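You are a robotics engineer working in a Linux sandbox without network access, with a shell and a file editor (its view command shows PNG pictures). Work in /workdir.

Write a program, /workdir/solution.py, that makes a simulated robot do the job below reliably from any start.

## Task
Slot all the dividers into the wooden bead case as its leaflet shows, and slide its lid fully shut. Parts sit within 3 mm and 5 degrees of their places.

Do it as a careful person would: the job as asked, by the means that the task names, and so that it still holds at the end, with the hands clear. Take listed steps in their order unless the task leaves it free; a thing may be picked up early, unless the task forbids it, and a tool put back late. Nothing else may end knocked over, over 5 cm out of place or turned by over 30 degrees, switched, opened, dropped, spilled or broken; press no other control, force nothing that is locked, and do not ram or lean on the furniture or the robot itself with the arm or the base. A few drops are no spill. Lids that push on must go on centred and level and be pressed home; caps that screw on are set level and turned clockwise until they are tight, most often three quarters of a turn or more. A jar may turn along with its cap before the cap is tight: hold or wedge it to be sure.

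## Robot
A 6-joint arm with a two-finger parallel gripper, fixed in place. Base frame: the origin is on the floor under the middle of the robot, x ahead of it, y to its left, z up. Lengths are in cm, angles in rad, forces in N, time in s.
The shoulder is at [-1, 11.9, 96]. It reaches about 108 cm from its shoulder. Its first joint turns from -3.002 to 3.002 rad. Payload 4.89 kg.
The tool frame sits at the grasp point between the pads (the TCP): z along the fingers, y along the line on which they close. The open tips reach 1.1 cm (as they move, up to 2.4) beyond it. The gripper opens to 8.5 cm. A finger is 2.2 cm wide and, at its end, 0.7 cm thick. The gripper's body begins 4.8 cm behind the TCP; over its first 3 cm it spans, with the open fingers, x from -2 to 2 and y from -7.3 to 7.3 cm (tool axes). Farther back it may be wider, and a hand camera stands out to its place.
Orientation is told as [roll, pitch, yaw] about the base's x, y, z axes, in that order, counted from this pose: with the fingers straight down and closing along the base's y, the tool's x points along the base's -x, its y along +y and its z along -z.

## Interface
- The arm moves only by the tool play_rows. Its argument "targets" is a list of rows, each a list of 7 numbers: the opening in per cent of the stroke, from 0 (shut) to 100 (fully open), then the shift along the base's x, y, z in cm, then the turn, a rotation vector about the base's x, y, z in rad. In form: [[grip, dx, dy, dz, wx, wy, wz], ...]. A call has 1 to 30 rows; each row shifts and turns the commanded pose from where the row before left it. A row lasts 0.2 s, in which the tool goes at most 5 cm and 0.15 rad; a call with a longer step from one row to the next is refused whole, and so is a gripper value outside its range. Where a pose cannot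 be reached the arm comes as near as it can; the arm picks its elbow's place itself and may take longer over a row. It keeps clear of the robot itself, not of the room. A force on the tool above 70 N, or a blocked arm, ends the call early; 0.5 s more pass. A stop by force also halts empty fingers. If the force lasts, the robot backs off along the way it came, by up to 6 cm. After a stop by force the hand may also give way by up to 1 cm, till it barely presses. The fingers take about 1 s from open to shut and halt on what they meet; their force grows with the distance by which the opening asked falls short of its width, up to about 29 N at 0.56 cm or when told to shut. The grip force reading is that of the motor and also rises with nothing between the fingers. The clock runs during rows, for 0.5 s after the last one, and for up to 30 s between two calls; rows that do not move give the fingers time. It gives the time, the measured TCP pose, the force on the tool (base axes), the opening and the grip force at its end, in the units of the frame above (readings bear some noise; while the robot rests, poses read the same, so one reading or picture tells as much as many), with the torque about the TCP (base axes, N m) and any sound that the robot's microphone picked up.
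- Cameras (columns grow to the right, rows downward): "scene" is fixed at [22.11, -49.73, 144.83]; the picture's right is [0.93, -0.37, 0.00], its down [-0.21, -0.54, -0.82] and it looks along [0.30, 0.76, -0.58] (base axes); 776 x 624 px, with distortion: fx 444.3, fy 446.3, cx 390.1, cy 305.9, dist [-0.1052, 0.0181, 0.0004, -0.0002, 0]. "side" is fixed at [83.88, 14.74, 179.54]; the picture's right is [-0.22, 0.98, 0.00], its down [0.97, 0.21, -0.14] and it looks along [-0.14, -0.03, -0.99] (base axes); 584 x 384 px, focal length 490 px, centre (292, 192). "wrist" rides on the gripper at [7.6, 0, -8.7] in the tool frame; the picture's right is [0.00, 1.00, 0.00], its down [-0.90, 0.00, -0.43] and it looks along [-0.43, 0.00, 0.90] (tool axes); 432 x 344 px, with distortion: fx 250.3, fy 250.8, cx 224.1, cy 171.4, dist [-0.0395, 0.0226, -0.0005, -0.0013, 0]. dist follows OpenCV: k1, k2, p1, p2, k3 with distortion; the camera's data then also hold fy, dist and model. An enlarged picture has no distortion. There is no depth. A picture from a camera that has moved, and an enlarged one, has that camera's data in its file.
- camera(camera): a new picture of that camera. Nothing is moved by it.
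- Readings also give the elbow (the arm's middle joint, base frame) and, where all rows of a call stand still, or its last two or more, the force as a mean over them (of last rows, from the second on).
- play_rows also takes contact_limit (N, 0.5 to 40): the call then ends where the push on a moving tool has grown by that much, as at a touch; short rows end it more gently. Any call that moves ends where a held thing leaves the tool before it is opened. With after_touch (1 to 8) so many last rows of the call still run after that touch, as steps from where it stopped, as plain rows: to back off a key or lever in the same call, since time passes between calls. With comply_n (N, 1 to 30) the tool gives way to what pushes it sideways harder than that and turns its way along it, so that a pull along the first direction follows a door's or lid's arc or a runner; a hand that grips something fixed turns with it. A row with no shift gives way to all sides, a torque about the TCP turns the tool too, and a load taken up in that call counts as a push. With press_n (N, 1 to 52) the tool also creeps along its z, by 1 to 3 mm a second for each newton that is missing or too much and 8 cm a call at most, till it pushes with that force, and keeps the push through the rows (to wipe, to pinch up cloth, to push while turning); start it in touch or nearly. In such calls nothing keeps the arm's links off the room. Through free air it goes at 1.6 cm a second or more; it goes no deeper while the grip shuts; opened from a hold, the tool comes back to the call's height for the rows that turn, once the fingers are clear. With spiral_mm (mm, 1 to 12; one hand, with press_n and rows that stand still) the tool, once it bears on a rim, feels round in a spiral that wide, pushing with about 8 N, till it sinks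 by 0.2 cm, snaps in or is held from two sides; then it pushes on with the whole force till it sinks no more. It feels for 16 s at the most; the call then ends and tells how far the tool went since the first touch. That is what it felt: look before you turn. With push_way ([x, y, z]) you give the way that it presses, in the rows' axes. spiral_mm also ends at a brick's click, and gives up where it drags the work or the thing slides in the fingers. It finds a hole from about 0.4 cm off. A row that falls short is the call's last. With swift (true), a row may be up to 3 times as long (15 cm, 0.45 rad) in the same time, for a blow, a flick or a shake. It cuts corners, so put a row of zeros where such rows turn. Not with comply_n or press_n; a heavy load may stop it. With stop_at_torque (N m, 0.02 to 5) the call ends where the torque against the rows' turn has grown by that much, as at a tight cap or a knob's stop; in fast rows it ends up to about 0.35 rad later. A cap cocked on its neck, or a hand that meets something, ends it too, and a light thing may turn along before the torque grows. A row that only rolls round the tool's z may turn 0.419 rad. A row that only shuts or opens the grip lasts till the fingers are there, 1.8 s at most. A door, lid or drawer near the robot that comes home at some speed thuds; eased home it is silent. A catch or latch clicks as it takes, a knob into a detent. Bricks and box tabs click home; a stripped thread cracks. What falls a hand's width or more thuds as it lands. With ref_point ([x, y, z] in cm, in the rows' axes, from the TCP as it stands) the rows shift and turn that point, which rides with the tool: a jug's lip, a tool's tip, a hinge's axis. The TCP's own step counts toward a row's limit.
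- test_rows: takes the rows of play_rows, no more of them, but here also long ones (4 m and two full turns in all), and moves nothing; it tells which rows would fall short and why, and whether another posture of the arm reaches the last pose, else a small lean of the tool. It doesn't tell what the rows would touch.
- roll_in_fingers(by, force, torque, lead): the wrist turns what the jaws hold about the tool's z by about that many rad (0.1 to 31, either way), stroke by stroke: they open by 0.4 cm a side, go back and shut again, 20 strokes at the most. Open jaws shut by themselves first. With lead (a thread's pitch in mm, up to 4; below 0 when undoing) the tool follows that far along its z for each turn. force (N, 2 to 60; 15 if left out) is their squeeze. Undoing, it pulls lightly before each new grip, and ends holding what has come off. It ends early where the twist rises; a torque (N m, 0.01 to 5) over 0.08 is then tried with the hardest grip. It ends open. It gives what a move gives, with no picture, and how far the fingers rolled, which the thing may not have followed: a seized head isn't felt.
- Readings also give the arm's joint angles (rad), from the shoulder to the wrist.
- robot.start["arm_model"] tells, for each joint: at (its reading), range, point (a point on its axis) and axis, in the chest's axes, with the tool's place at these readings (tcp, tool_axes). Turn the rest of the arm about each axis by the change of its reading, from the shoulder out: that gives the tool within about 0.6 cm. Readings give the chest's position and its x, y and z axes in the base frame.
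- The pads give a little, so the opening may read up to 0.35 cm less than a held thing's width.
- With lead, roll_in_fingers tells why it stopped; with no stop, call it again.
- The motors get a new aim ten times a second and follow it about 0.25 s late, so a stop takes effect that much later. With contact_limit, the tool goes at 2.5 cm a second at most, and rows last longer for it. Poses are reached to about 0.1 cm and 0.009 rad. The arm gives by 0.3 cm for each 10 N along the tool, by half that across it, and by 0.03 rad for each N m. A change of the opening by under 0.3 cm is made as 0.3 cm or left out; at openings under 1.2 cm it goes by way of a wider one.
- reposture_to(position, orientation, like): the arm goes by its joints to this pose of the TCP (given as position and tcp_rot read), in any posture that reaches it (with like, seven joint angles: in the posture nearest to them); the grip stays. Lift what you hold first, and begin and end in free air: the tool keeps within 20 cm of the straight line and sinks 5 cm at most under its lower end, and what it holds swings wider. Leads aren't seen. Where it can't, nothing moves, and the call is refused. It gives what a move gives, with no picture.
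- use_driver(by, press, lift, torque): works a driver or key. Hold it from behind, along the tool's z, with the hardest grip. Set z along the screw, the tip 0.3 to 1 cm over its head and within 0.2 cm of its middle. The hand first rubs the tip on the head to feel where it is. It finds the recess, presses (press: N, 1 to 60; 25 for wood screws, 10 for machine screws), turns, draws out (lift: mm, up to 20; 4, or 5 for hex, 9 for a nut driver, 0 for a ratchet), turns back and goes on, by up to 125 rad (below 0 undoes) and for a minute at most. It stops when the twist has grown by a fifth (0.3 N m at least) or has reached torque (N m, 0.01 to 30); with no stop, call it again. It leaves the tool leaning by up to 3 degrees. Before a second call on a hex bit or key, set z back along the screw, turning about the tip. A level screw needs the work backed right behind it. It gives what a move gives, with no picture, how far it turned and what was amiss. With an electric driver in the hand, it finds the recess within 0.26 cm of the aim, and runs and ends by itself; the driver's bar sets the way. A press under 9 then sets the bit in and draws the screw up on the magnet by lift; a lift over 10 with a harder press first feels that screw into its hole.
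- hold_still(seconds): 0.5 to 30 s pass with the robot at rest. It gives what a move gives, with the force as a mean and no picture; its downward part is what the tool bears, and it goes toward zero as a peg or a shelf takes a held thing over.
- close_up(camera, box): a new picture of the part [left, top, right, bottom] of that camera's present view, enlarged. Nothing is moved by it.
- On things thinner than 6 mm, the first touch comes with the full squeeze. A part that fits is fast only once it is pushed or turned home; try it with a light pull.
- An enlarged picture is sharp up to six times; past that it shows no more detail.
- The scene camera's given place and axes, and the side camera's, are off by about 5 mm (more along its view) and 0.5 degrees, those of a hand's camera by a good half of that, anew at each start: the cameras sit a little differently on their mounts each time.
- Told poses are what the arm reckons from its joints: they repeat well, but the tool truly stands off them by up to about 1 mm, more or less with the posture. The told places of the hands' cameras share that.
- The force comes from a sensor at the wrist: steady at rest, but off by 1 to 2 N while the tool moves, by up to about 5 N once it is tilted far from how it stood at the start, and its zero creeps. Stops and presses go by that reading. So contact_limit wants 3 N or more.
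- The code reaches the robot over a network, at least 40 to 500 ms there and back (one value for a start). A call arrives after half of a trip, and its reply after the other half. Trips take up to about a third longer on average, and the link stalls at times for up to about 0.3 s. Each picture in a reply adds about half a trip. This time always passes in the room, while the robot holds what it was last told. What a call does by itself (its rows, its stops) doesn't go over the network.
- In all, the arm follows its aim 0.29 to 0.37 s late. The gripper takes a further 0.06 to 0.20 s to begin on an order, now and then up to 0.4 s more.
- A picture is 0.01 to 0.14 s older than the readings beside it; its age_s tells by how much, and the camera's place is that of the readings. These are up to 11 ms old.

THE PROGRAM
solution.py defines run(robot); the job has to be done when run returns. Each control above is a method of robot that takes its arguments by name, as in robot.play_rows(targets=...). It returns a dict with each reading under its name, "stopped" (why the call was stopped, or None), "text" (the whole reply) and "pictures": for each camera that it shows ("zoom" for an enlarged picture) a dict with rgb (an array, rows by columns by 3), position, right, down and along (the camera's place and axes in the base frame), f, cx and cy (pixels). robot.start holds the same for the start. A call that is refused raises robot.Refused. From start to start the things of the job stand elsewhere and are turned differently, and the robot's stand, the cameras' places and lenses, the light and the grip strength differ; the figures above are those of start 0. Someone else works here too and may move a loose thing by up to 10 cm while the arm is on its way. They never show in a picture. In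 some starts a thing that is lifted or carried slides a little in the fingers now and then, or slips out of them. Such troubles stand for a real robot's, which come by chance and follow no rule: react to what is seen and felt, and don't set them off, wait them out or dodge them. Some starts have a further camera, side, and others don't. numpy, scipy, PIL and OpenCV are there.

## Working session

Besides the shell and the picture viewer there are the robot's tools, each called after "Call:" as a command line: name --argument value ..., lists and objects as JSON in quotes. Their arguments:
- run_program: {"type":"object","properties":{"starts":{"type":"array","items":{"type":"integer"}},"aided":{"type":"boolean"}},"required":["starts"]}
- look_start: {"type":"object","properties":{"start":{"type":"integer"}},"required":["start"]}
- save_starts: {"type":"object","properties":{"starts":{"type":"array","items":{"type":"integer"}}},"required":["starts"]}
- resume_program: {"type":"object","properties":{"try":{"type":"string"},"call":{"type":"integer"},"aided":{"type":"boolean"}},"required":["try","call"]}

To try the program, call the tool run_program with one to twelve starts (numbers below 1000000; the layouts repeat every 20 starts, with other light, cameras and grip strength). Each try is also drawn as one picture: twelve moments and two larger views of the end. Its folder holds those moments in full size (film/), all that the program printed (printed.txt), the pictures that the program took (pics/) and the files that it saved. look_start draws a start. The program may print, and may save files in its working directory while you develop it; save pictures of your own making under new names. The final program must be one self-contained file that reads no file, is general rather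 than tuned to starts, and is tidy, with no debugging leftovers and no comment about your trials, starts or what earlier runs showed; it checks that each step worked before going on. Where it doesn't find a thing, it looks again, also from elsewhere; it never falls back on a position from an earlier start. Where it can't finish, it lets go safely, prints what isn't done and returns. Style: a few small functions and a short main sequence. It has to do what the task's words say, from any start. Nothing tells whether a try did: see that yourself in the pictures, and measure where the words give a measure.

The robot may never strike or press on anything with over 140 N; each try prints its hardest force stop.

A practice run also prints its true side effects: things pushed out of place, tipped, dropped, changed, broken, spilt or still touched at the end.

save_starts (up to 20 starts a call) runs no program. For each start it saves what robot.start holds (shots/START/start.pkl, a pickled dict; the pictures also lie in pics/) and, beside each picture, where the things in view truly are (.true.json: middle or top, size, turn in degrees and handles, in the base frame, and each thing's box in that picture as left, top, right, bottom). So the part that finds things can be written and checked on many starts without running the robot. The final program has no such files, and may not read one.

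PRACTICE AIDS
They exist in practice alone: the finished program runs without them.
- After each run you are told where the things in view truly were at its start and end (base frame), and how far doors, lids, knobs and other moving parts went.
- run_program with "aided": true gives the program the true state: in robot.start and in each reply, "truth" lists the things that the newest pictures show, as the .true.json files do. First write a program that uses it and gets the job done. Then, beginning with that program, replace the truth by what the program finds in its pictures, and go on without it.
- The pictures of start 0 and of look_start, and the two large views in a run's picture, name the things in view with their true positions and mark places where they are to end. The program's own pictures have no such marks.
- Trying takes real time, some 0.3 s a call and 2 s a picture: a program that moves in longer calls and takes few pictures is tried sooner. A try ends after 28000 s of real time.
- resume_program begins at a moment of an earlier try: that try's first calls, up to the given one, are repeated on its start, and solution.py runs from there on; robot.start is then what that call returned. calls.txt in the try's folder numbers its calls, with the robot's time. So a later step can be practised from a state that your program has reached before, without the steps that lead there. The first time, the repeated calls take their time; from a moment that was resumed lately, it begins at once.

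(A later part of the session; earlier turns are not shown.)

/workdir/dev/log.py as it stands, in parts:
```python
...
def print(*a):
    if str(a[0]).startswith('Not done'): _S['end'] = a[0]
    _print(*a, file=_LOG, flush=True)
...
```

Call:
run_program --starts '[330,331,332,333,334,335,336,337,338,339]' --aided false

```text
start 330: the program ran to its end; ended at 726 s after 369 calls; force stops 0; side effects: none; picture: runs/051_start330/film.png
truly, at the start (base frame, cm): wooden bead case middle [67.3, 10.7, 76.1], turned -12.0 degrees; long divider middle [66.1, 30.1, 76.0], turned -76.0 degrees; long divider middle [74.8, 32.3, 76.0], turned -76.0 degrees; short divider middle [60.3, 28.5, 76.0], turned -76.0 degrees; short divider middle [63.2, 29.3, 76.0], turned -76.0 degrees; short divider middle [69.0, 30.8, 76.0], turned -76.0 degrees; short divider middle [71.9, 31.6, 76.0], turned -76.0 degrees; short divider middle [77.7, 33.1, 76.0], turned -76.0 degrees; sliding lid middle [68.4, -14.8, 74.9], turned 8.0 degrees; pink melon bead middle [60.1, -41.0, 75.8], turned -90.0 degrees; sample stand middle [77.1, -30.5, 82.3], turned -70.0 degrees; gold spacer bead middle [65.3, -41.0, 75.4], turned -90.0 degrees; pin board middle [67.9, -41.0, 74.7], turned -90.0 degrees
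truly, at the end (base frame, cm): wooden bead case middle [67.4, 11.1, 76.1], turned -13.0 degrees; long divider middle [67.8, 13.0, 75.8], turned -13.0 degrees; long divider middle [67.0, 9.2, 75.8], turned -13.0 degrees; short divider middle [61.7, 12.4, 75.8], turned 77.0 degrees; short divider middle [73.1, 9.8, 75.8], turned 77.0 degrees; short divider middle [64.5, 11.7, 75.8], turned 77.0 degrees; short divider middle [70.2, 10.5, 75.8], turned 77.0 degrees; short divider middle [67.4, 11.1, 75.8], turned 77.0 degrees; sliding lid middle [67.4, 10.8, 78.2], turned -13.0 degrees; case leaflet middle [89.1, 10.0, 88.9], turned -90.0 degrees; divider rack middle [69.1, 30.8, 74.8], turned -76.0 degrees; sample stand middle [77.1, -30.5, 82.3], turned -70.0 degrees
Trying again: stopped in row 4: the held thing left the tool; the commanded pose is now the measured one
Trying again: the short divider isn't held as it should be
Trying again: the short divider isn't held as it should be
Trying again: the short divider isn't held as it should be

start 331: the program ran to its end; ended at 750 s after 355 calls; force stops 0; side effects: none; picture: runs/051_start331/film.png
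truly, at the start (base frame, cm): wooden bead case middle [79.7, 13.4, 76.1], turned -83.0 degrees; long divider middle [73.6, 39.8, 76.0], turned -93.0 degrees; long divider middle [82.6, 39.3, 76.0], turned -93.0 degrees; short divider middle [67.6, 40.1, 76.0], turned -93.0 degrees; short divider middle [70.6, 39.9, 76.0], turned -93.0 degrees; short divider middle [76.6, 39.6, 76.0], turned -93.0 degrees; short divider middle [79.6, 39.4, 76.0], turned -93.0 degrees; short divider middle [85.6, 39.1, 76.0], turned -93.0 degrees; sliding lid middle [68.6, -14.0, 74.9], turned 116.0 degrees
truly, at the end (base frame, cm): wooden bead case middle [80.3, 13.4, 76.1], turned -83.0 degrees; long divider middle [82.2, 13.6, 75.8], turned 97.0 degrees; long divider middle [78.5, 13.1, 75.8], turned 97.0 degrees; short divider middle [79.6, 19.1, 75.8], turned -173.0 degrees; short divider middle [81.1, 7.6, 75.8], turned -173.0 degrees; short divider middle [80.0, 16.3, 75.8], turned -173.0 degrees; short divider middle [80.7, 10.5, 75.8], turned -173.0 degrees; short divider middle [80.4, 13.4, 75.8], turned -173.0 degrees; sliding lid middle [80.1, 13.3, 78.2], turned -83.0 degrees; case leaflet middle [97.9, 17.4, 88.9], turned -92.0 degrees; divider rack middle [76.8, 39.6, 74.8], turned -93.0 degrees; sample stand middle [87.1, -25.5, 82.3], turned -70.0 degrees

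start 332: the program ran to its end; ended at 655 s after 341 calls; force stops 0; side effects: none; picture: runs/051_start332/film.png
truly, at the start (base frame, cm): wooden bead case middle [64.6, 1.8, 76.1], turned -144.0 degrees; long divider middle [61.5, 31.0, 76.0], turned -109.0 degrees; long divider middle [70.0, 28.0, 76.0], turned -109.0 degrees; short divider middle [55.8, 32.9, 76.0], turned -109.0 degrees; short divider middle [58.7, 31.9, 76.0], turned -109.0 degrees; short divider middle [64.3, 30.0, 76.0], turned -109.0 degrees; short divider middle [67.2, 29.0, 76.0], turned -109.0 degrees; short divider middle [72.8, 27.1, 76.0], turned -109.0 degrees; sliding lid middle [60.2, -27.1, 74.9], turned 135.0 degrees; pink melon bead middle [60.1, -46.0, 75.8], turned -90.0 degrees; gold spacer bead middle [65.3, -46.0, 75.4], turned -90.0 degrees; pin board middle [67.9, -46.0, 74.7], turned -90.0 degrees; sample stand middle [77.1, -35.5, 82.3], turned -70.0 degrees; purple round bead middle [70.5, -46.0, 75.7], turned -90.0 degrees; yellow round bead middle [75.7, -46.0, 75.7], turned -90.0 degrees; end knob middle [59.1, -59.0, 74.8], turned 90.0 degrees
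truly, at the end (base frame, cm): wooden bead case middle [64.7, 1.5, 76.1], turned -144.0 degrees; long divider middle [65.8, 0.0, 75.8], turned -144.0 degrees; long divider middle [63.6, 3.0, 75.8], turned -144.0 degrees; short divider middle [69.4, 5.0, 75.8], turned 126.0 degrees; short divider middle [60.1, -1.9, 75.8], turned 126.0 degrees; short divider middle [67.1, 3.2, 75.8], turned 127.0 degrees; short divider middle [62.4, -0.2, 75.8], turned 126.0 degrees; short divider middle [64.7, 1.6, 75.8], turned 126.0 degrees; sliding lid middle [64.6, 1.7, 78.2], turned -144.0 degrees; case leaflet middle [87.8, 0.1, 88.9], turned -89.0 degrees; divider rack middle [63.8, 30.2, 74.8], turned -108.0 degrees

start 333: the program ran to its end; ended at 610 s after 342 calls; force stops 0; side effects: none; picture: runs/051_start333/film.png
truly, at the start (base frame, cm): wooden bead case middle [60.1, 9.3, 76.1], turned 99.0 degrees; long divider middle [66.3, 32.8, 76.0], turned -64.0 degrees; long divider middle [74.4, 36.8, 76.0], turned -64.0 degrees; short divider middle [60.9, 30.2, 76.0], turned -64.0 degrees; short divider middle [63.6, 31.5, 76.0], turned -64.0 degrees; short divider middle [69.0, 34.1, 76.0], turned -64.0 degrees; short divider middle [71.7, 35.4, 76.0], turned -64.0 degrees; short divider middle [77.1, 38.1, 76.0], turned -64.0 degrees; sliding lid middle [56.2, -20.3, 74.9], turned 94.0 degrees; pink melon bead middle [55.1, -41.0, 75.8], turned -90.0 degrees; gold spacer bead middle [60.3, -41.0, 75.4], turned -90.0 degrees
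truly, at the end (base frame, cm): wooden bead case middle [53.8, 9.3, 76.1], turned 99.0 degrees; long divider middle [52.0, 9.0, 75.8], turned -81.0 degrees; long divider middle [55.7, 9.6, 75.8], turned -81.0 degrees; short divider middle [54.8, 3.6, 75.8], turned 10.0 degrees; short divider middle [52.9, 15.0, 75.8], turned 9.0 degrees; short divider middle [54.3, 6.5, 75.8], turned 9.0 degrees; short divider middle [53.4, 12.2, 75.8], turned 9.0 degrees; short divider middle [53.8, 9.3, 75.8], turned 9.0 degrees; sliding lid middle [54.1, 9.4, 78.2], turned 99.0 degrees; case leaflet middle [82.7, 1.1, 88.9], turned -90.0 degrees; divider rack middle [69.2, 34.2, 74.8], turned -64.0 degrees; sample stand middle [72.1, -30.5, 82.3], turned -70.0 degrees

start 334: the program ran to its end; ended at 641 s after 335 calls; force stops 0; side effects: none; picture: runs/051_start334/film.png
truly, at the start (base frame, cm): wooden bead case middle [61.6, 11.1, 76.1], turned 0.0 degrees; long divider middle [58.0, 30.8, 76.0], turned -95.0 degrees; long divider middle [67.0, 30.0, 76.0], turned -95.0 degrees; short divider middle [52.0, 31.3, 76.0], turned -95.0 degrees; short divider middle [55.0, 31.0, 76.0], turned -95.0 degrees; short divider middle [61.0, 30.5, 76.0], turned -95.0 degrees; short divider middle [64.0, 30.3, 76.0], turned -95.0 degrees; short divider middle [69.9, 29.7, 76.0], turned -95.0 degrees; sliding lid middle [64.5, -11.8, 74.9], turned -34.0 degrees; divider rack middle [61.0, 30.5, 74.8], turned -95.0 degrees; case leaflet middle [84.8, 10.9, 88.9], turned -93.0 degrees
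truly, at the end (base frame, cm): wooden bead case middle [61.5, 11.7, 76.1], turned -1.0 degrees; long divider middle [61.5, 13.5, 75.8], turned 179.0 degrees; long divider middle [61.4, 9.8, 75.8], turned 179.0 degrees; short divider middle [55.7, 11.7, 75.8], turned -91.0 degrees; short divider middle [67.3, 11.5, 75.8], turned -91.0 degrees; short divider middle [58.6, 11.7, 75.8], turned -91.0 degrees; short divider middle [64.4, 11.6, 75.8], turned -91.0 degrees; short divider middle [61.4, 11.6, 75.8], turned -91.0 degrees; sliding lid middle [61.5, 11.4, 78.2], turned -1.0 degrees; case leaflet middle [84.8, 10.9, 88.9], turned -93.0 degrees; divider rack middle [61.0, 30.5, 74.8], turned -95.0 degrees; sample stand middle [77.1, -30.5, 82.3], turned -70.0 degrees

start 335: the program ran to its end; ended at 754 s after 387 calls; force stops 0; side effects: none; picture: runs/051_start335/film.png
truly, at the start (base frame, cm): wooden bead case middle [61.7, 9.2, 76.1], turned -158.0 degrees; long divider middle [71.5, 34.2, 76.0], turned -91.0 degrees; long divider middle [80.5, 34.1, 76.0], turned -91.0 degrees; short divider middle [65.5, 34.3, 76.0], turned -91.0 degrees; short divider middle [68.5, 34.3, 76.0], turned -91.0 degrees; short divider middle [74.5, 34.2, 76.0], turned -91.0 degrees; short divider middle [77.5, 34.1, 76.0], turned -91.0 degrees; short divider middle [83.5, 34.0, 76.0], turned -91.0 degrees; sliding lid middle [62.8, -12.1, 74.9], turned 12.0 degrees
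truly, at the end (base frame, cm): wooden bead case middle [61.9, 8.7, 76.1], turned -158.0 degrees; long divider middle [62.6, 7.0, 75.8], turned 22.0 degrees; long divider middle [61.2, 10.5, 75.8], turned 22.0 degrees; short divider middle [67.3, 10.9, 75.8], turned -67.0 degrees; short divider middle [56.5, 6.5, 75.8], turned -67.0 degrees; short divider middle [64.6, 9.8, 75.8], turned -68.0 degrees; short divider middle [59.2, 7.6, 75.8], turned -68.0 degrees; short divider middle [61.9, 8.7, 75.8], turned -68.0 degrees; sliding lid middle [61.8, 9.0, 78.2], turned -158.0 degrees; case leaflet middle [83.0, 1.0, 88.9], turned -83.0 degrees; divider rack middle [73.6, 34.1, 74.8], turned -92.0 degrees
Trying again: stopped in row 11: the held thing left the tool; the commanded pose is now the measured one
Trying again: the short divider isn't held as it should be
Trying again: the short divider isn't held as it should be
Trying again: the short divider isn't held as it should be

start 336: the program ran to its end; ended at 629 s after 354 calls; force stops 0; side effects: none; picture: runs/051_start336/film.png
truly, at the start (base frame, cm): wooden bead case middle [66.7, 8.6, 76.1], turned -3.0 degrees; long divider middle [59.6, 28.9, 76.0], turned -101.0 degrees; long divider middle [68.5, 27.1, 76.0], turned -101.0 degrees; short divider middle [53.7, 30.1, 76.0], turned -101.0 degrees; short divider middle [56.7, 29.5, 76.0], turned -101.0 degrees; short divider middle [62.6, 28.3, 76.0], turned -101.0 degrees; short divider middle [65.5, 27.7, 76.0], turned -101.0 degrees; short divider middle [71.4, 26.5, 76.0], turned -101.0 degrees; sliding lid middle [60.0, -15.3, 74.9], turned 111.0 degrees; pink melon bead middle [60.1, -41.0, 75.8], turned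 -90.0 degrees; gold spacer bead middle [65.3, -41.0, 75.4], turned -90.0 degrees; pin board middle [67.9, -41.0, 74.7], turned -90.0 degrees; sample stand middle [77.1, -30.5, 82.3], turned -70.0 degrees; purple round bead middle [70.5, -41.0, 75.7], turned -90.0 degrees; yellow round bead middle [75.7, -41.0, 75.7], turned -90.0 degrees
truly, at the end (base frame, cm): wooden bead case middle [66.7, 9.1, 76.1], turned -3.0 degrees; long divider middle [66.8, 11.0, 75.8], turned 177.0 degrees; long divider middle [66.6, 7.2, 75.8], turned 177.0 degrees; short divider middle [60.9, 9.4, 75.8], turned -93.0 degrees; short divider middle [72.5, 8.8, 75.8], turned -93.0 degrees; short divider middle [63.8, 9.2, 75.8], turned -93.0 degrees; short divider middle [69.6, 8.9, 75.8], turned -93.0 degrees; short divider middle [66.7, 9.0, 75.8], turned -93.0 degrees; sliding lid middle [66.7, 8.8, 78.2], turned -3.0 degrees; case leaflet middle [88.3, 9.2, 88.9], turned -88.0 degrees; divider rack middle [62.2, 28.4, 74.8], turned -101.0 degrees; sample stand middle [77.1, -30.5, 82.3], turned -70.0 degrees

start 337: the program ran to its end; ended at 701 s after 362 calls; force stops 0; side effects: none; picture: runs/051_start337/film.png
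truly, at the start (base frame, cm): wooden bead case middle [60.9, 1.3, 76.1], turned -69.0 degrees; long divider middle [54.1, 31.3, 76.0], turned -61.0 degrees; long divider middle [62.0, 35.7, 76.0], turned -61.0 degrees; short divider middle [48.9, 28.4, 76.0], turned -61.0 degrees; short divider middle [51.5, 29.8, 76.0], turned -61.0 degrees; short divider middle [56.7, 32.8, 76.0], turned -61.0 degrees; short divider middle [59.4, 34.2, 76.0], turned -61.0 degrees; short divider middle [64.6, 37.2, 76.0], turned -61.0 degrees; sliding lid middle [54.7, -25.2, 74.9], turned 73.0 degrees; pink melon bead middle [55.1, -41.0, 75.8], turned -90.0 degrees; gold spacer bead middle [60.3, -41.0, 75.4], turned -90.0 degrees; pin board middle [62.9, -41.0, 74.7], turned -90.0 degrees; purple round bead middle [65.5, -41.0, 75.7], turned -90.0 degrees; sample stand middle [72.1, -30.5, 82.3], turned -70.0 degrees; yellow round bead middle [70.7, -41.0, 75.7], turned -90.0 degrees; bare pen middle [66.1, -54.0, 82.2], turned -90.0 degrees
truly, at the end (base frame, cm): wooden bead case middle [66.3, -3.8, 76.1], turned -70.0 degrees; long divider middle [68.1, -3.2, 75.8], turned -70.0 degrees; long divider middle [64.5, -4.5, 75.8], turned -70.0 degrees; short divider middle [64.3, 1.6, 75.8], turned 20.0 degrees; short divider middle [68.3, -9.3, 75.8], turned 20.0 degrees; short divider middle [65.3, -1.1, 75.8], turned 20.0 degrees; short divider middle [67.2, -6.5, 75.8], turned 20.0 degrees; short divider middle [66.3, -3.8, 75.8], turned 20.0 degrees; sliding lid middle [66.1, -3.9, 78.2], turned -70.0 degrees; sample stand middle [72.1, -30.5, 82.3], turned -70.0 degrees; case leaflet middle [83.2, 17.3, 88.9], turned -92.0 degrees; purple round bead middle [65.5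, -41.0, 75.7], turned -90.0 degrees; gold spacer bead middle [60.3, -41.0, 75.4], turned -90.0 degrees; pin board middle [62.9, -41.0, 74.7], turned -90.0 degrees; yellow round bead middle [70.7, -41.0, 75.7], turned -90.0 degrees; pink melon bead middle [55.1, -41.0, 75.8], turned -90.0 degrees
Trying again: the views of the case disagree

start 338: the program ran to its end; ended at 754 s after 407 calls; force stops 0; side effects: none; picture: runs/051_start338/film.png
truly, at the start (base frame, cm): wooden bead case middle [69.7, -2.4, 76.1], turned 133.0 degrees; long divider middle [69.6, 25.2, 76.0], turned -83.0 degrees; long divider middle [78.5, 26.3, 76.0], turned -83.0 degrees; short divider middle [63.6, 24.4, 76.0], turned -83.0 degrees; short divider middle [66.6, 24.8, 76.0], turned -83.0 degrees; short divider middle [72.6, 25.6, 76.0], turned -83.0 degrees; short divider middle [75.5, 25.9, 76.0], turned -83.0 degrees; short divider middle [81.5, 26.7, 76.0], turned -83.0 degrees; sliding lid middle [68.0, -31.6, 74.9], turned -81.0 degrees; case leaflet middle [92.2, 0.5, 88.9], turned -90.0 degrees
truly, at the end (base frame, cm): wooden bead case middle [67.6, -2.8, 76.1], turned 161.0 degrees; long divider middle [67.0, -4.6, 75.8], turned -20.0 degrees; long divider middle [68.3, -1.0, 75.8], turned -19.0 degrees; short divider middle [73.1, -4.8, 75.8], turned 71.0 degrees; short divider middle [62.2, -0.9, 75.8], turned 71.0 degrees; short divider middle [70.4, -3.8, 75.8], turned 71.0 degrees; short divider middle [64.9, -1.9, 75.8], turned 70.0 degrees; short divider middle [67.6, -2.8, 75.8], turned 71.0 degrees; sliding lid middle [67.8, -2.6, 78.2], turned 161.0 degrees; case leaflet middle [92.2, 0.5, 88.9], turned -90.0 degrees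; divider rack middle [72.6, 25.5, 74.8], turned -83.0 degrees
Trying again: the long divider has caught on top of its slots
Trying again: the short divider has caught on top of its slots

start 339: the program ran to its end; ended at 731 s after 352 calls; force stops 0; side effects: none; picture: runs/051_start339/film.png
truly, at the start (base frame, cm): wooden bead case middle [79.3, 10.5, 76.1], turned -20.0 degrees; long divider middle [82.7, 31.4, 76.0], turned -92.0 degrees; long divider middle [91.7, 31.1, 76.0], turned -92.0 degrees; short divider middle [76.7, 31.6, 76.0], turned -92.0 degrees; short divider middle [79.7, 31.5, 76.0], turned -92.0 degrees; short divider middle [85.7, 31.3, 76.0], turned -92.0 degrees; short divider middle [88.7, 31.2, 76.0], turned -92.0 degrees; short divider middle [94.7, 31.0, 76.0], turned -92.0 degrees; sliding lid middle [85.3, -7.4, 74.9], turned 1.0 degrees
truly, at the end (base frame, cm): wooden bead case middle [79.4, 10.9, 76.1], turned -21.0 degrees; long divider middle [80.1, 12.6, 75.8], turned 159.0 degrees; long divider middle [78.7, 9.1, 75.8], turned 159.0 degrees; short divider middle [74.0, 13.0, 75.8], turned -111.0 degrees; short divider middle [84.8, 8.7, 75.8], turned -111.0 degrees; short divider middle [76.7, 11.9, 75.8], turned -111.0 degrees; short divider middle [82.1, 9.8, 75.8], turned -111.0 degrees; short divider middle [79.4, 10.8, 75.8], turned -112.0 degrees; sliding lid middle [79.3, 10.6, 78.2], turned -21.0 degrees; case leaflet middle [104.2, 10.0, 88.9], turned -90.0 degrees; divider rack middle [84.8, 31.5, 74.8], turned -92.0 degrees; sample stand middle [92.1, -30.5, 82.3], turned -70.0 degrees
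```

```bash
cd /workdir && ls runs/051_start330 && for d in runs/050_* runs/051_*; do echo "== $d: $(cat $d/printed.txt | sed 's/Trying again: //' | cut -c1-60 | tr '\n' '|')"; done; head -c 1500 runs/051_start330/calls.txt
```

```text
calls.txt
film
film.png
pics
printed.txt
solution.py
== runs/050_start320: the short divider has caught on top of its slots|
== runs/050_start321: the short divider has caught on top of its slots|stopped in row 4: the held thing left the tool; the commande|
== runs/050_start322: 
== runs/050_start323: stopped in row 6: the held thing left the tool; the commande|the long divider isn't held as it should be|the long divider isn't held as it should be|the long divider isn't held as it should be|stopped in row 5: the held thing left the tool; the commande|the short divider isn't held as it should be|the short divider isn't held as it should be|the short divider isn't held as it should be|
== runs/050_start324: 
== runs/050_start325: stopped in row 4: the held thing left the tool; the commande|the long divider isn't held as it should be|the long divider isn't held as it should be|the long divider isn't held as it should be|
== runs/050_start326: the short divider has caught on top of its slots|the short divider has caught on top of its slots|
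== runs/050_start327: 
== runs/050_start328: the short divider has caught on top of its slots|the short divider has caught on top of its slots|
== runs/050_start329: the long divider has caught on top of its slots|
== runs/051_start330: stopped in row 4: the held thing left the tool; the commande|the short divider isn't held as it should be|the short divider isn't held as it should be|the short divider isn't held as it should be|
== runs/051_start331: 
== runs/051_start332: 
== runs/051_start333: 
== runs/051_start334: 
== runs/051_start335: stopped in row 11: the held thing left the tool; the command|the short divider isn't held as it should be|the short divider isn't held as it should be|the short divider isn't held as it should be|
== runs/051_start336: 
== runs/051_start337: the views of the case disagree|
== runs/051_start338: the long divider has caught on top of its slots|the short divider has caught on top of its slots|
== runs/051_start339: 
1 1.8 s play_rows
2 3.2 s play_rows
3 3.5 s camera
4 6.0 s play_rows
5 6.2 s camera
6 8.8 s play_rows
7 9.0 s camera
8 15.9 s play_rows
9 16.1 s camera
10 18.1 s play_rows
11 25.0 s play_rows
12 27.6 s play_rows
13 28.8 s play_rows
14 30.1 s play_rows
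15 30.3 s camera
16 33.2 s play_rows
17 33.5 s camera
18 36.4 s play_rows
19 36.6 s camera
20 39.6 s play_rows
21 39.8 s camera
22 41.6 s play_rows
23 44.5 s play_rows
24 44.7 s camera
25 47.3 s play_rows
26 47.5 s camera
27 50.1 s play_rows
28 50.3 s camera
29 57.0 s play_rows
30 57.2 s camera
31 66.3 s play_rows
32 66.5 s camera
33 78.6 s play_rows
34 78.9 s camera
35 80.1 s play_rows
36 82.4 s play_rows
37 83.8 s play_rows
38 85.7 s play_rows
39 90.2 s play_rows
40 90.4 s camera
41 92.9 s play_rows
42 95.6 s play_rows
43 95.8 s camera
44 97.2 s play_rows
45 97.4 s camera
46 99.6 s play_rows
47 101.4 s play_rows
48 101.7 s camera
49 102.9 s play_rows
50 104.1 s hold_still
51 107.3 s play_rows
52 109.6 s play_rows
53 111.3 s play_rows
54 111.5 s camera
55 112.7 s play_rows
56 113.7 s play_rows
57 115.2 s play_rows
58 116.4 s hold_still
59 120.1 s play_rows
60 122.1 s play_rows
61 123.8 s play_rows
62 125.5 s play_rows
63 126.5 s play_rows
64 129.4 s play_rows
65 130.5 s play_rows
66 135.5 s play_rows
67 135.8 s camera
68 141.9 s play_rows
69 142.1 s camera
70 153.6 s play_rows
71 153.8 s camera
72 155.1 s play_rows
73 157.3 s play_rows
74 158.8 s play_rows
75 160.6 s play_rows
76 165.9 s play_rows
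77 166.1 s camera
78 168.5 s p
```

View /workdir/runs/051_start330/film.png

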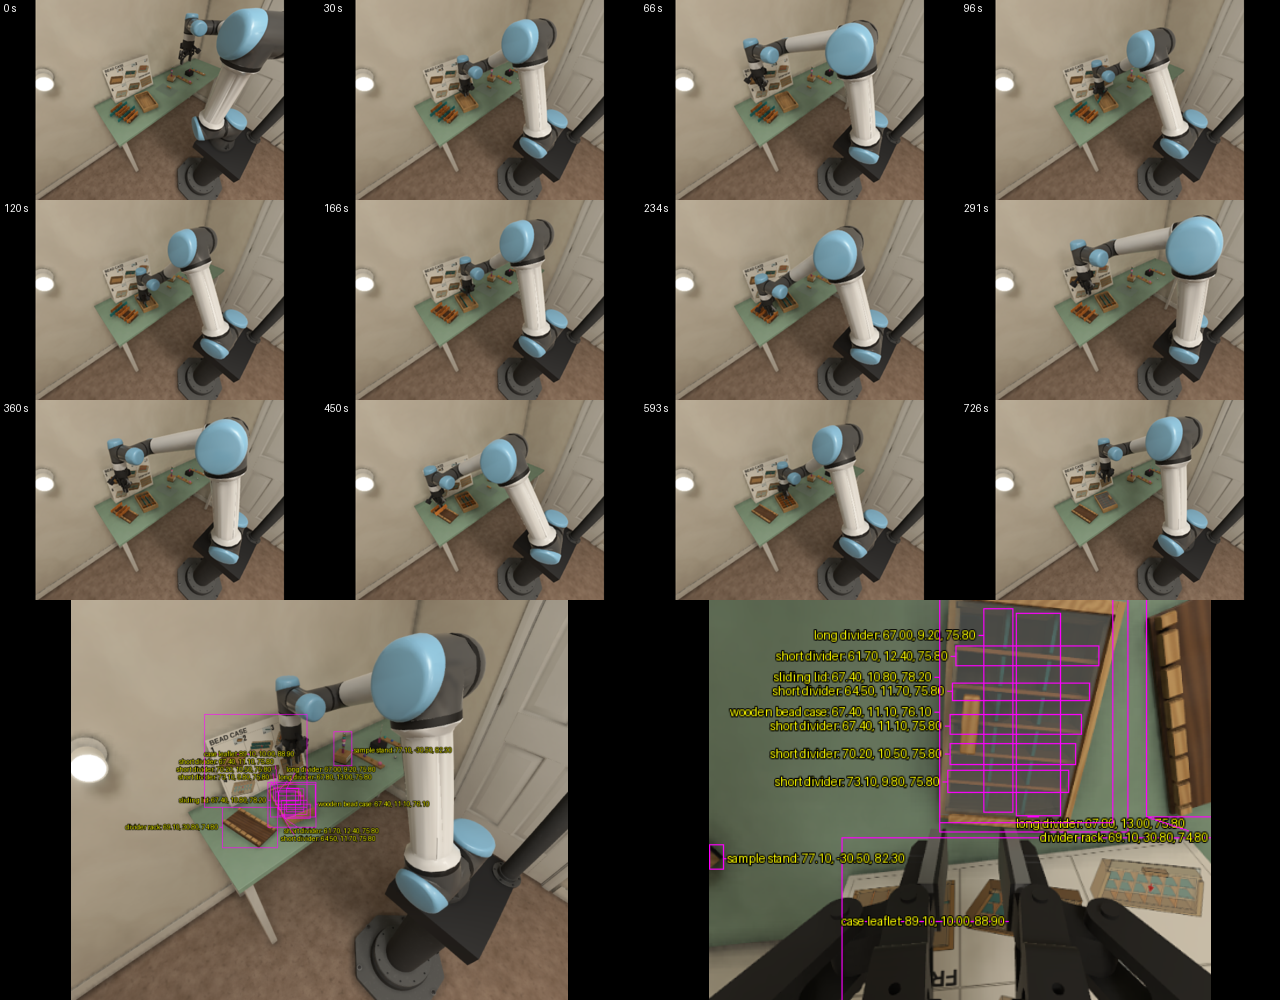

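View /workdir/runs/051_start335/film.png

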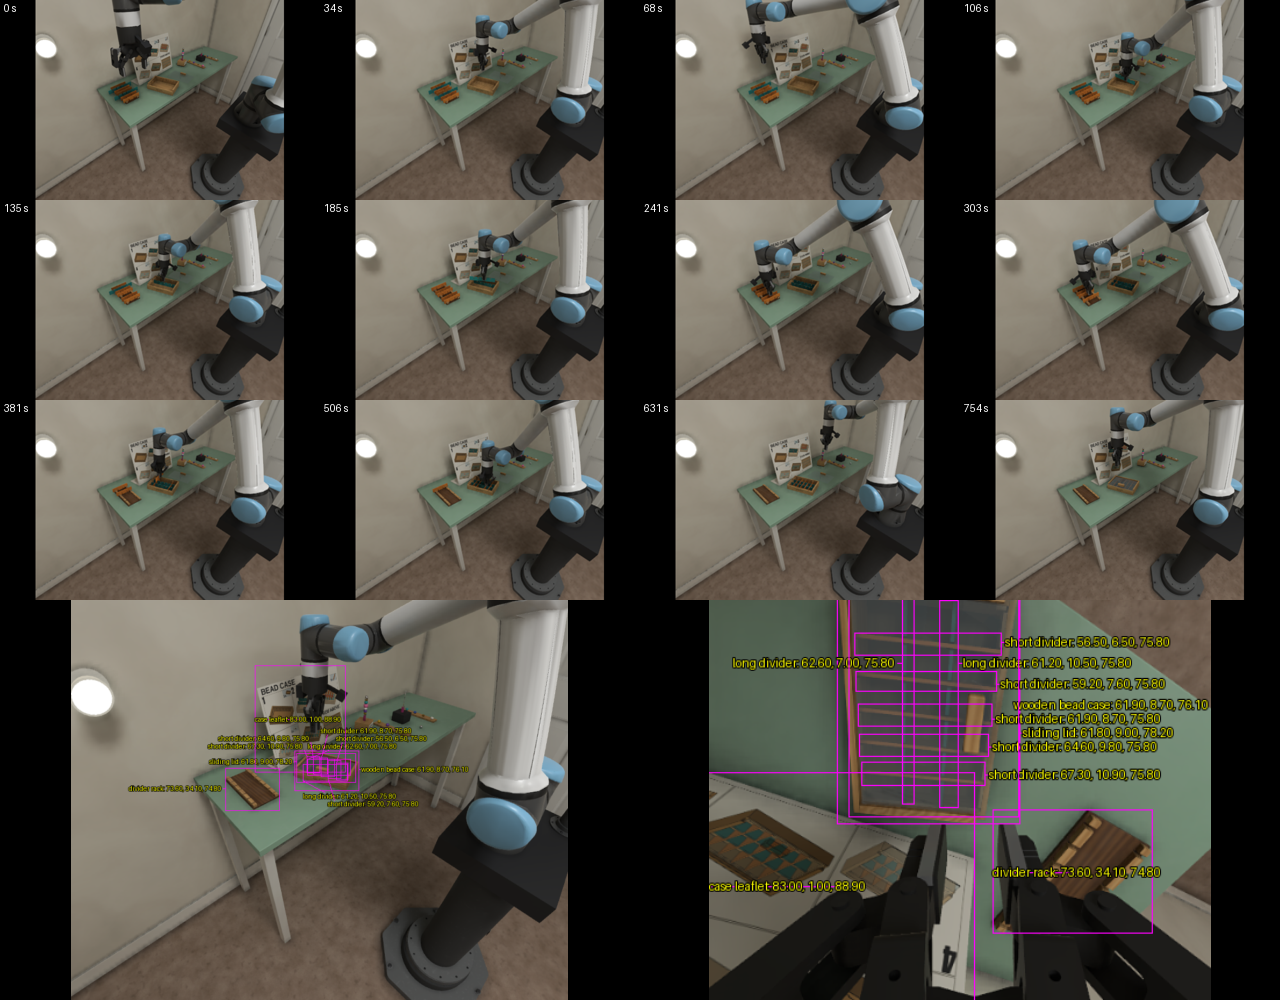

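```bash
cd /workdir && cat > /tmp/chk.py <<'E'
import numpy as np
R={330:((67.4,11.1,-13),[(67.8,13.0,-13),(67.0,9.2,-13)],[(61.7,12.4,77),(73.1,9.8,77),(64.5,11.7,77),(70.2,10.5,77),(67.4,11.1,77)],(67.4,10.8,-13)),
331:((80.3,13.4,-83),[(82.2,13.6,97),(78.5,13.1,97)],[(79.6,19.1,-173),(81.1,7.6,-173),(80.0,16.3,-173),(80.7,10.5,-173),(80.4,13.4,-173)],(80.1,13.3,-83)),
332:((64.7,1.5,-144),[(65.8,0,-144),(63.6,3,-144)],[(69.4,5,126),(60.1,-1.9,126),(67.1,3.2,127),(62.4,-.2,126),(64.7,1.6,126)],(64.6,1.7,-144)),
333:((53.8,9.3,99),[(52,9,-81),(55.7,9.6,-81)],[(54.8,3.6,10),(52.9,15,9),(54.3,6.5,9),(53.4,12.2,9),(53.8,9.3,9)],(54.1,9.4,99)),
334:((61.5,11.7,-1),[(61.5,13.5,179),(61.4,9.8,179)],[(55.7,11.7,-91),(67.3,11.5,-91),(58.6,11.7,-91),(64.4,11.6,-91),(61.4,11.6,-91)],(61.5,11.4,-1)),
335:((61.9,8.7,-158),[(62.6,7,22),(61.2,10.5,22)],[(67.3,10.9,-67),(56.5,6.5,-67),(64.6,9.8,-68),(59.2,7.6,-68),(61.9,8.7,-68)],(61.8,9,-158)),
336:((66.7,9.1,-3),[(66.8,11,177),(66.6,7.2,177)],[(60.9,9.4,-93),(72.5,8.8,-93),(63.8,9.2,-93),(69.6,8.9,-93),(66.7,9,-93)],(66.7,8.8,-3)),
337:((66.3,-3.8,-70),[(68.1,-3.2,-70),(64.5,-4.5,-70)],[(64.3,1.6,20),(68.3,-9.3,20),(65.3,-1.1,20),(67.2,-6.5,20),(66.3,-3.8,20)],(66.1,-3.9,-70)),
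338:((67.6,-2.8,161),[(67,-4.6,-20),(68.3,-1,-19)],[(73.1,-4.8,71),(62.2,-.9,71),(70.4,-3.8,71),(64.9,-1.9,70),(67.6,-2.8,71)],(67.8,-2.6,161)),
339:((79.4,10.9,-21),[(80.1,12.6,159),(78.7,9.1,159)],[(74,13,-111),(84.8,8.7,-111),(76.7,11.9,-111),(82.1,9.8,-111),(79.4,10.8,-112)],(79.3,10.6,-21))}
for s,(c,L,S,l) in R.items():
    a=np.radians(c[2]);M=np.array([[np.cos(a),np.sin(a)],[-np.sin(a),np.cos(a)]])
    loc=lambda p:M@(np.array(p[:2])-c[:2])
    e=[min(np.linalg.norm(loc(p)-(0,y)) for p in L) for y in(1.9,-1.9)]+[min(np.linalg.norm(loc(p)-(x,0)) for p in S) for x in(-5.8,-2.9,0,2.9,5.8)]
    t=[abs((p[2]-c[2]+90)%180-90) for p in L]+[abs((p[2]-c[2])%180-90) for p in S]
    print(s,'worst divider %.2f cm %d deg'%(max(e),max(t)),'lid in case',loc(l).round(2))
E
python3 /tmp/chk.py; cmp solution.py runs/051_start330/solution.py && echo "same file as tried"; grep -nE "open\(|\.load|imread|truth|pickle" solution.py; sed -n '/^def run/,$p' solution.py
```

```text
330 worst divider 0.09 cm 0 deg lid in case [ 0.07 -0.29]
331 worst divider 0.11 cm 0 deg lid in case [ 0.07 -0.21]
332 worst divider 0.10 cm 1 deg lid in case [-0.04 -0.22]
333 worst divider 0.10 cm 1 deg lid in case [ 0.05 -0.31]
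334 worst divider 0.14 cm 0 deg lid in case [ 0.01 -0.3 ]
335 worst divider 0.06 cm 1 deg lid in case [-0.02 -0.32]
336 worst divider 0.10 cm 0 deg lid in case [ 0.02 -0.3 ]
337 worst divider 0.10 cm 0 deg lid in case [ 0.03 -0.22]
338 worst divider 0.11 cm 1 deg lid in case [-0.12 -0.25]
339 worst divider 0.12 cm 1 deg lid in case [ 0.01 -0.32]
same file as tried
def run(robot):
    bench = Bench(Arm(robot))
    try:
        persist(bench, 5, calibrate)
        for shape, slot in SLOTS:
            persist(bench, 24, fill_slot, shape, slot)
        with suppress(Trouble):
            persist(bench, 4, return_rack)
        persist(bench, 10, shut_lid)
    except (Trouble, robot.Refused) as trouble:
        give_up(bench, trouble)
    if norm(bench.drawn) >= RACK_PLAY:
        print("Not done: the rack isn't back in its place.")
```

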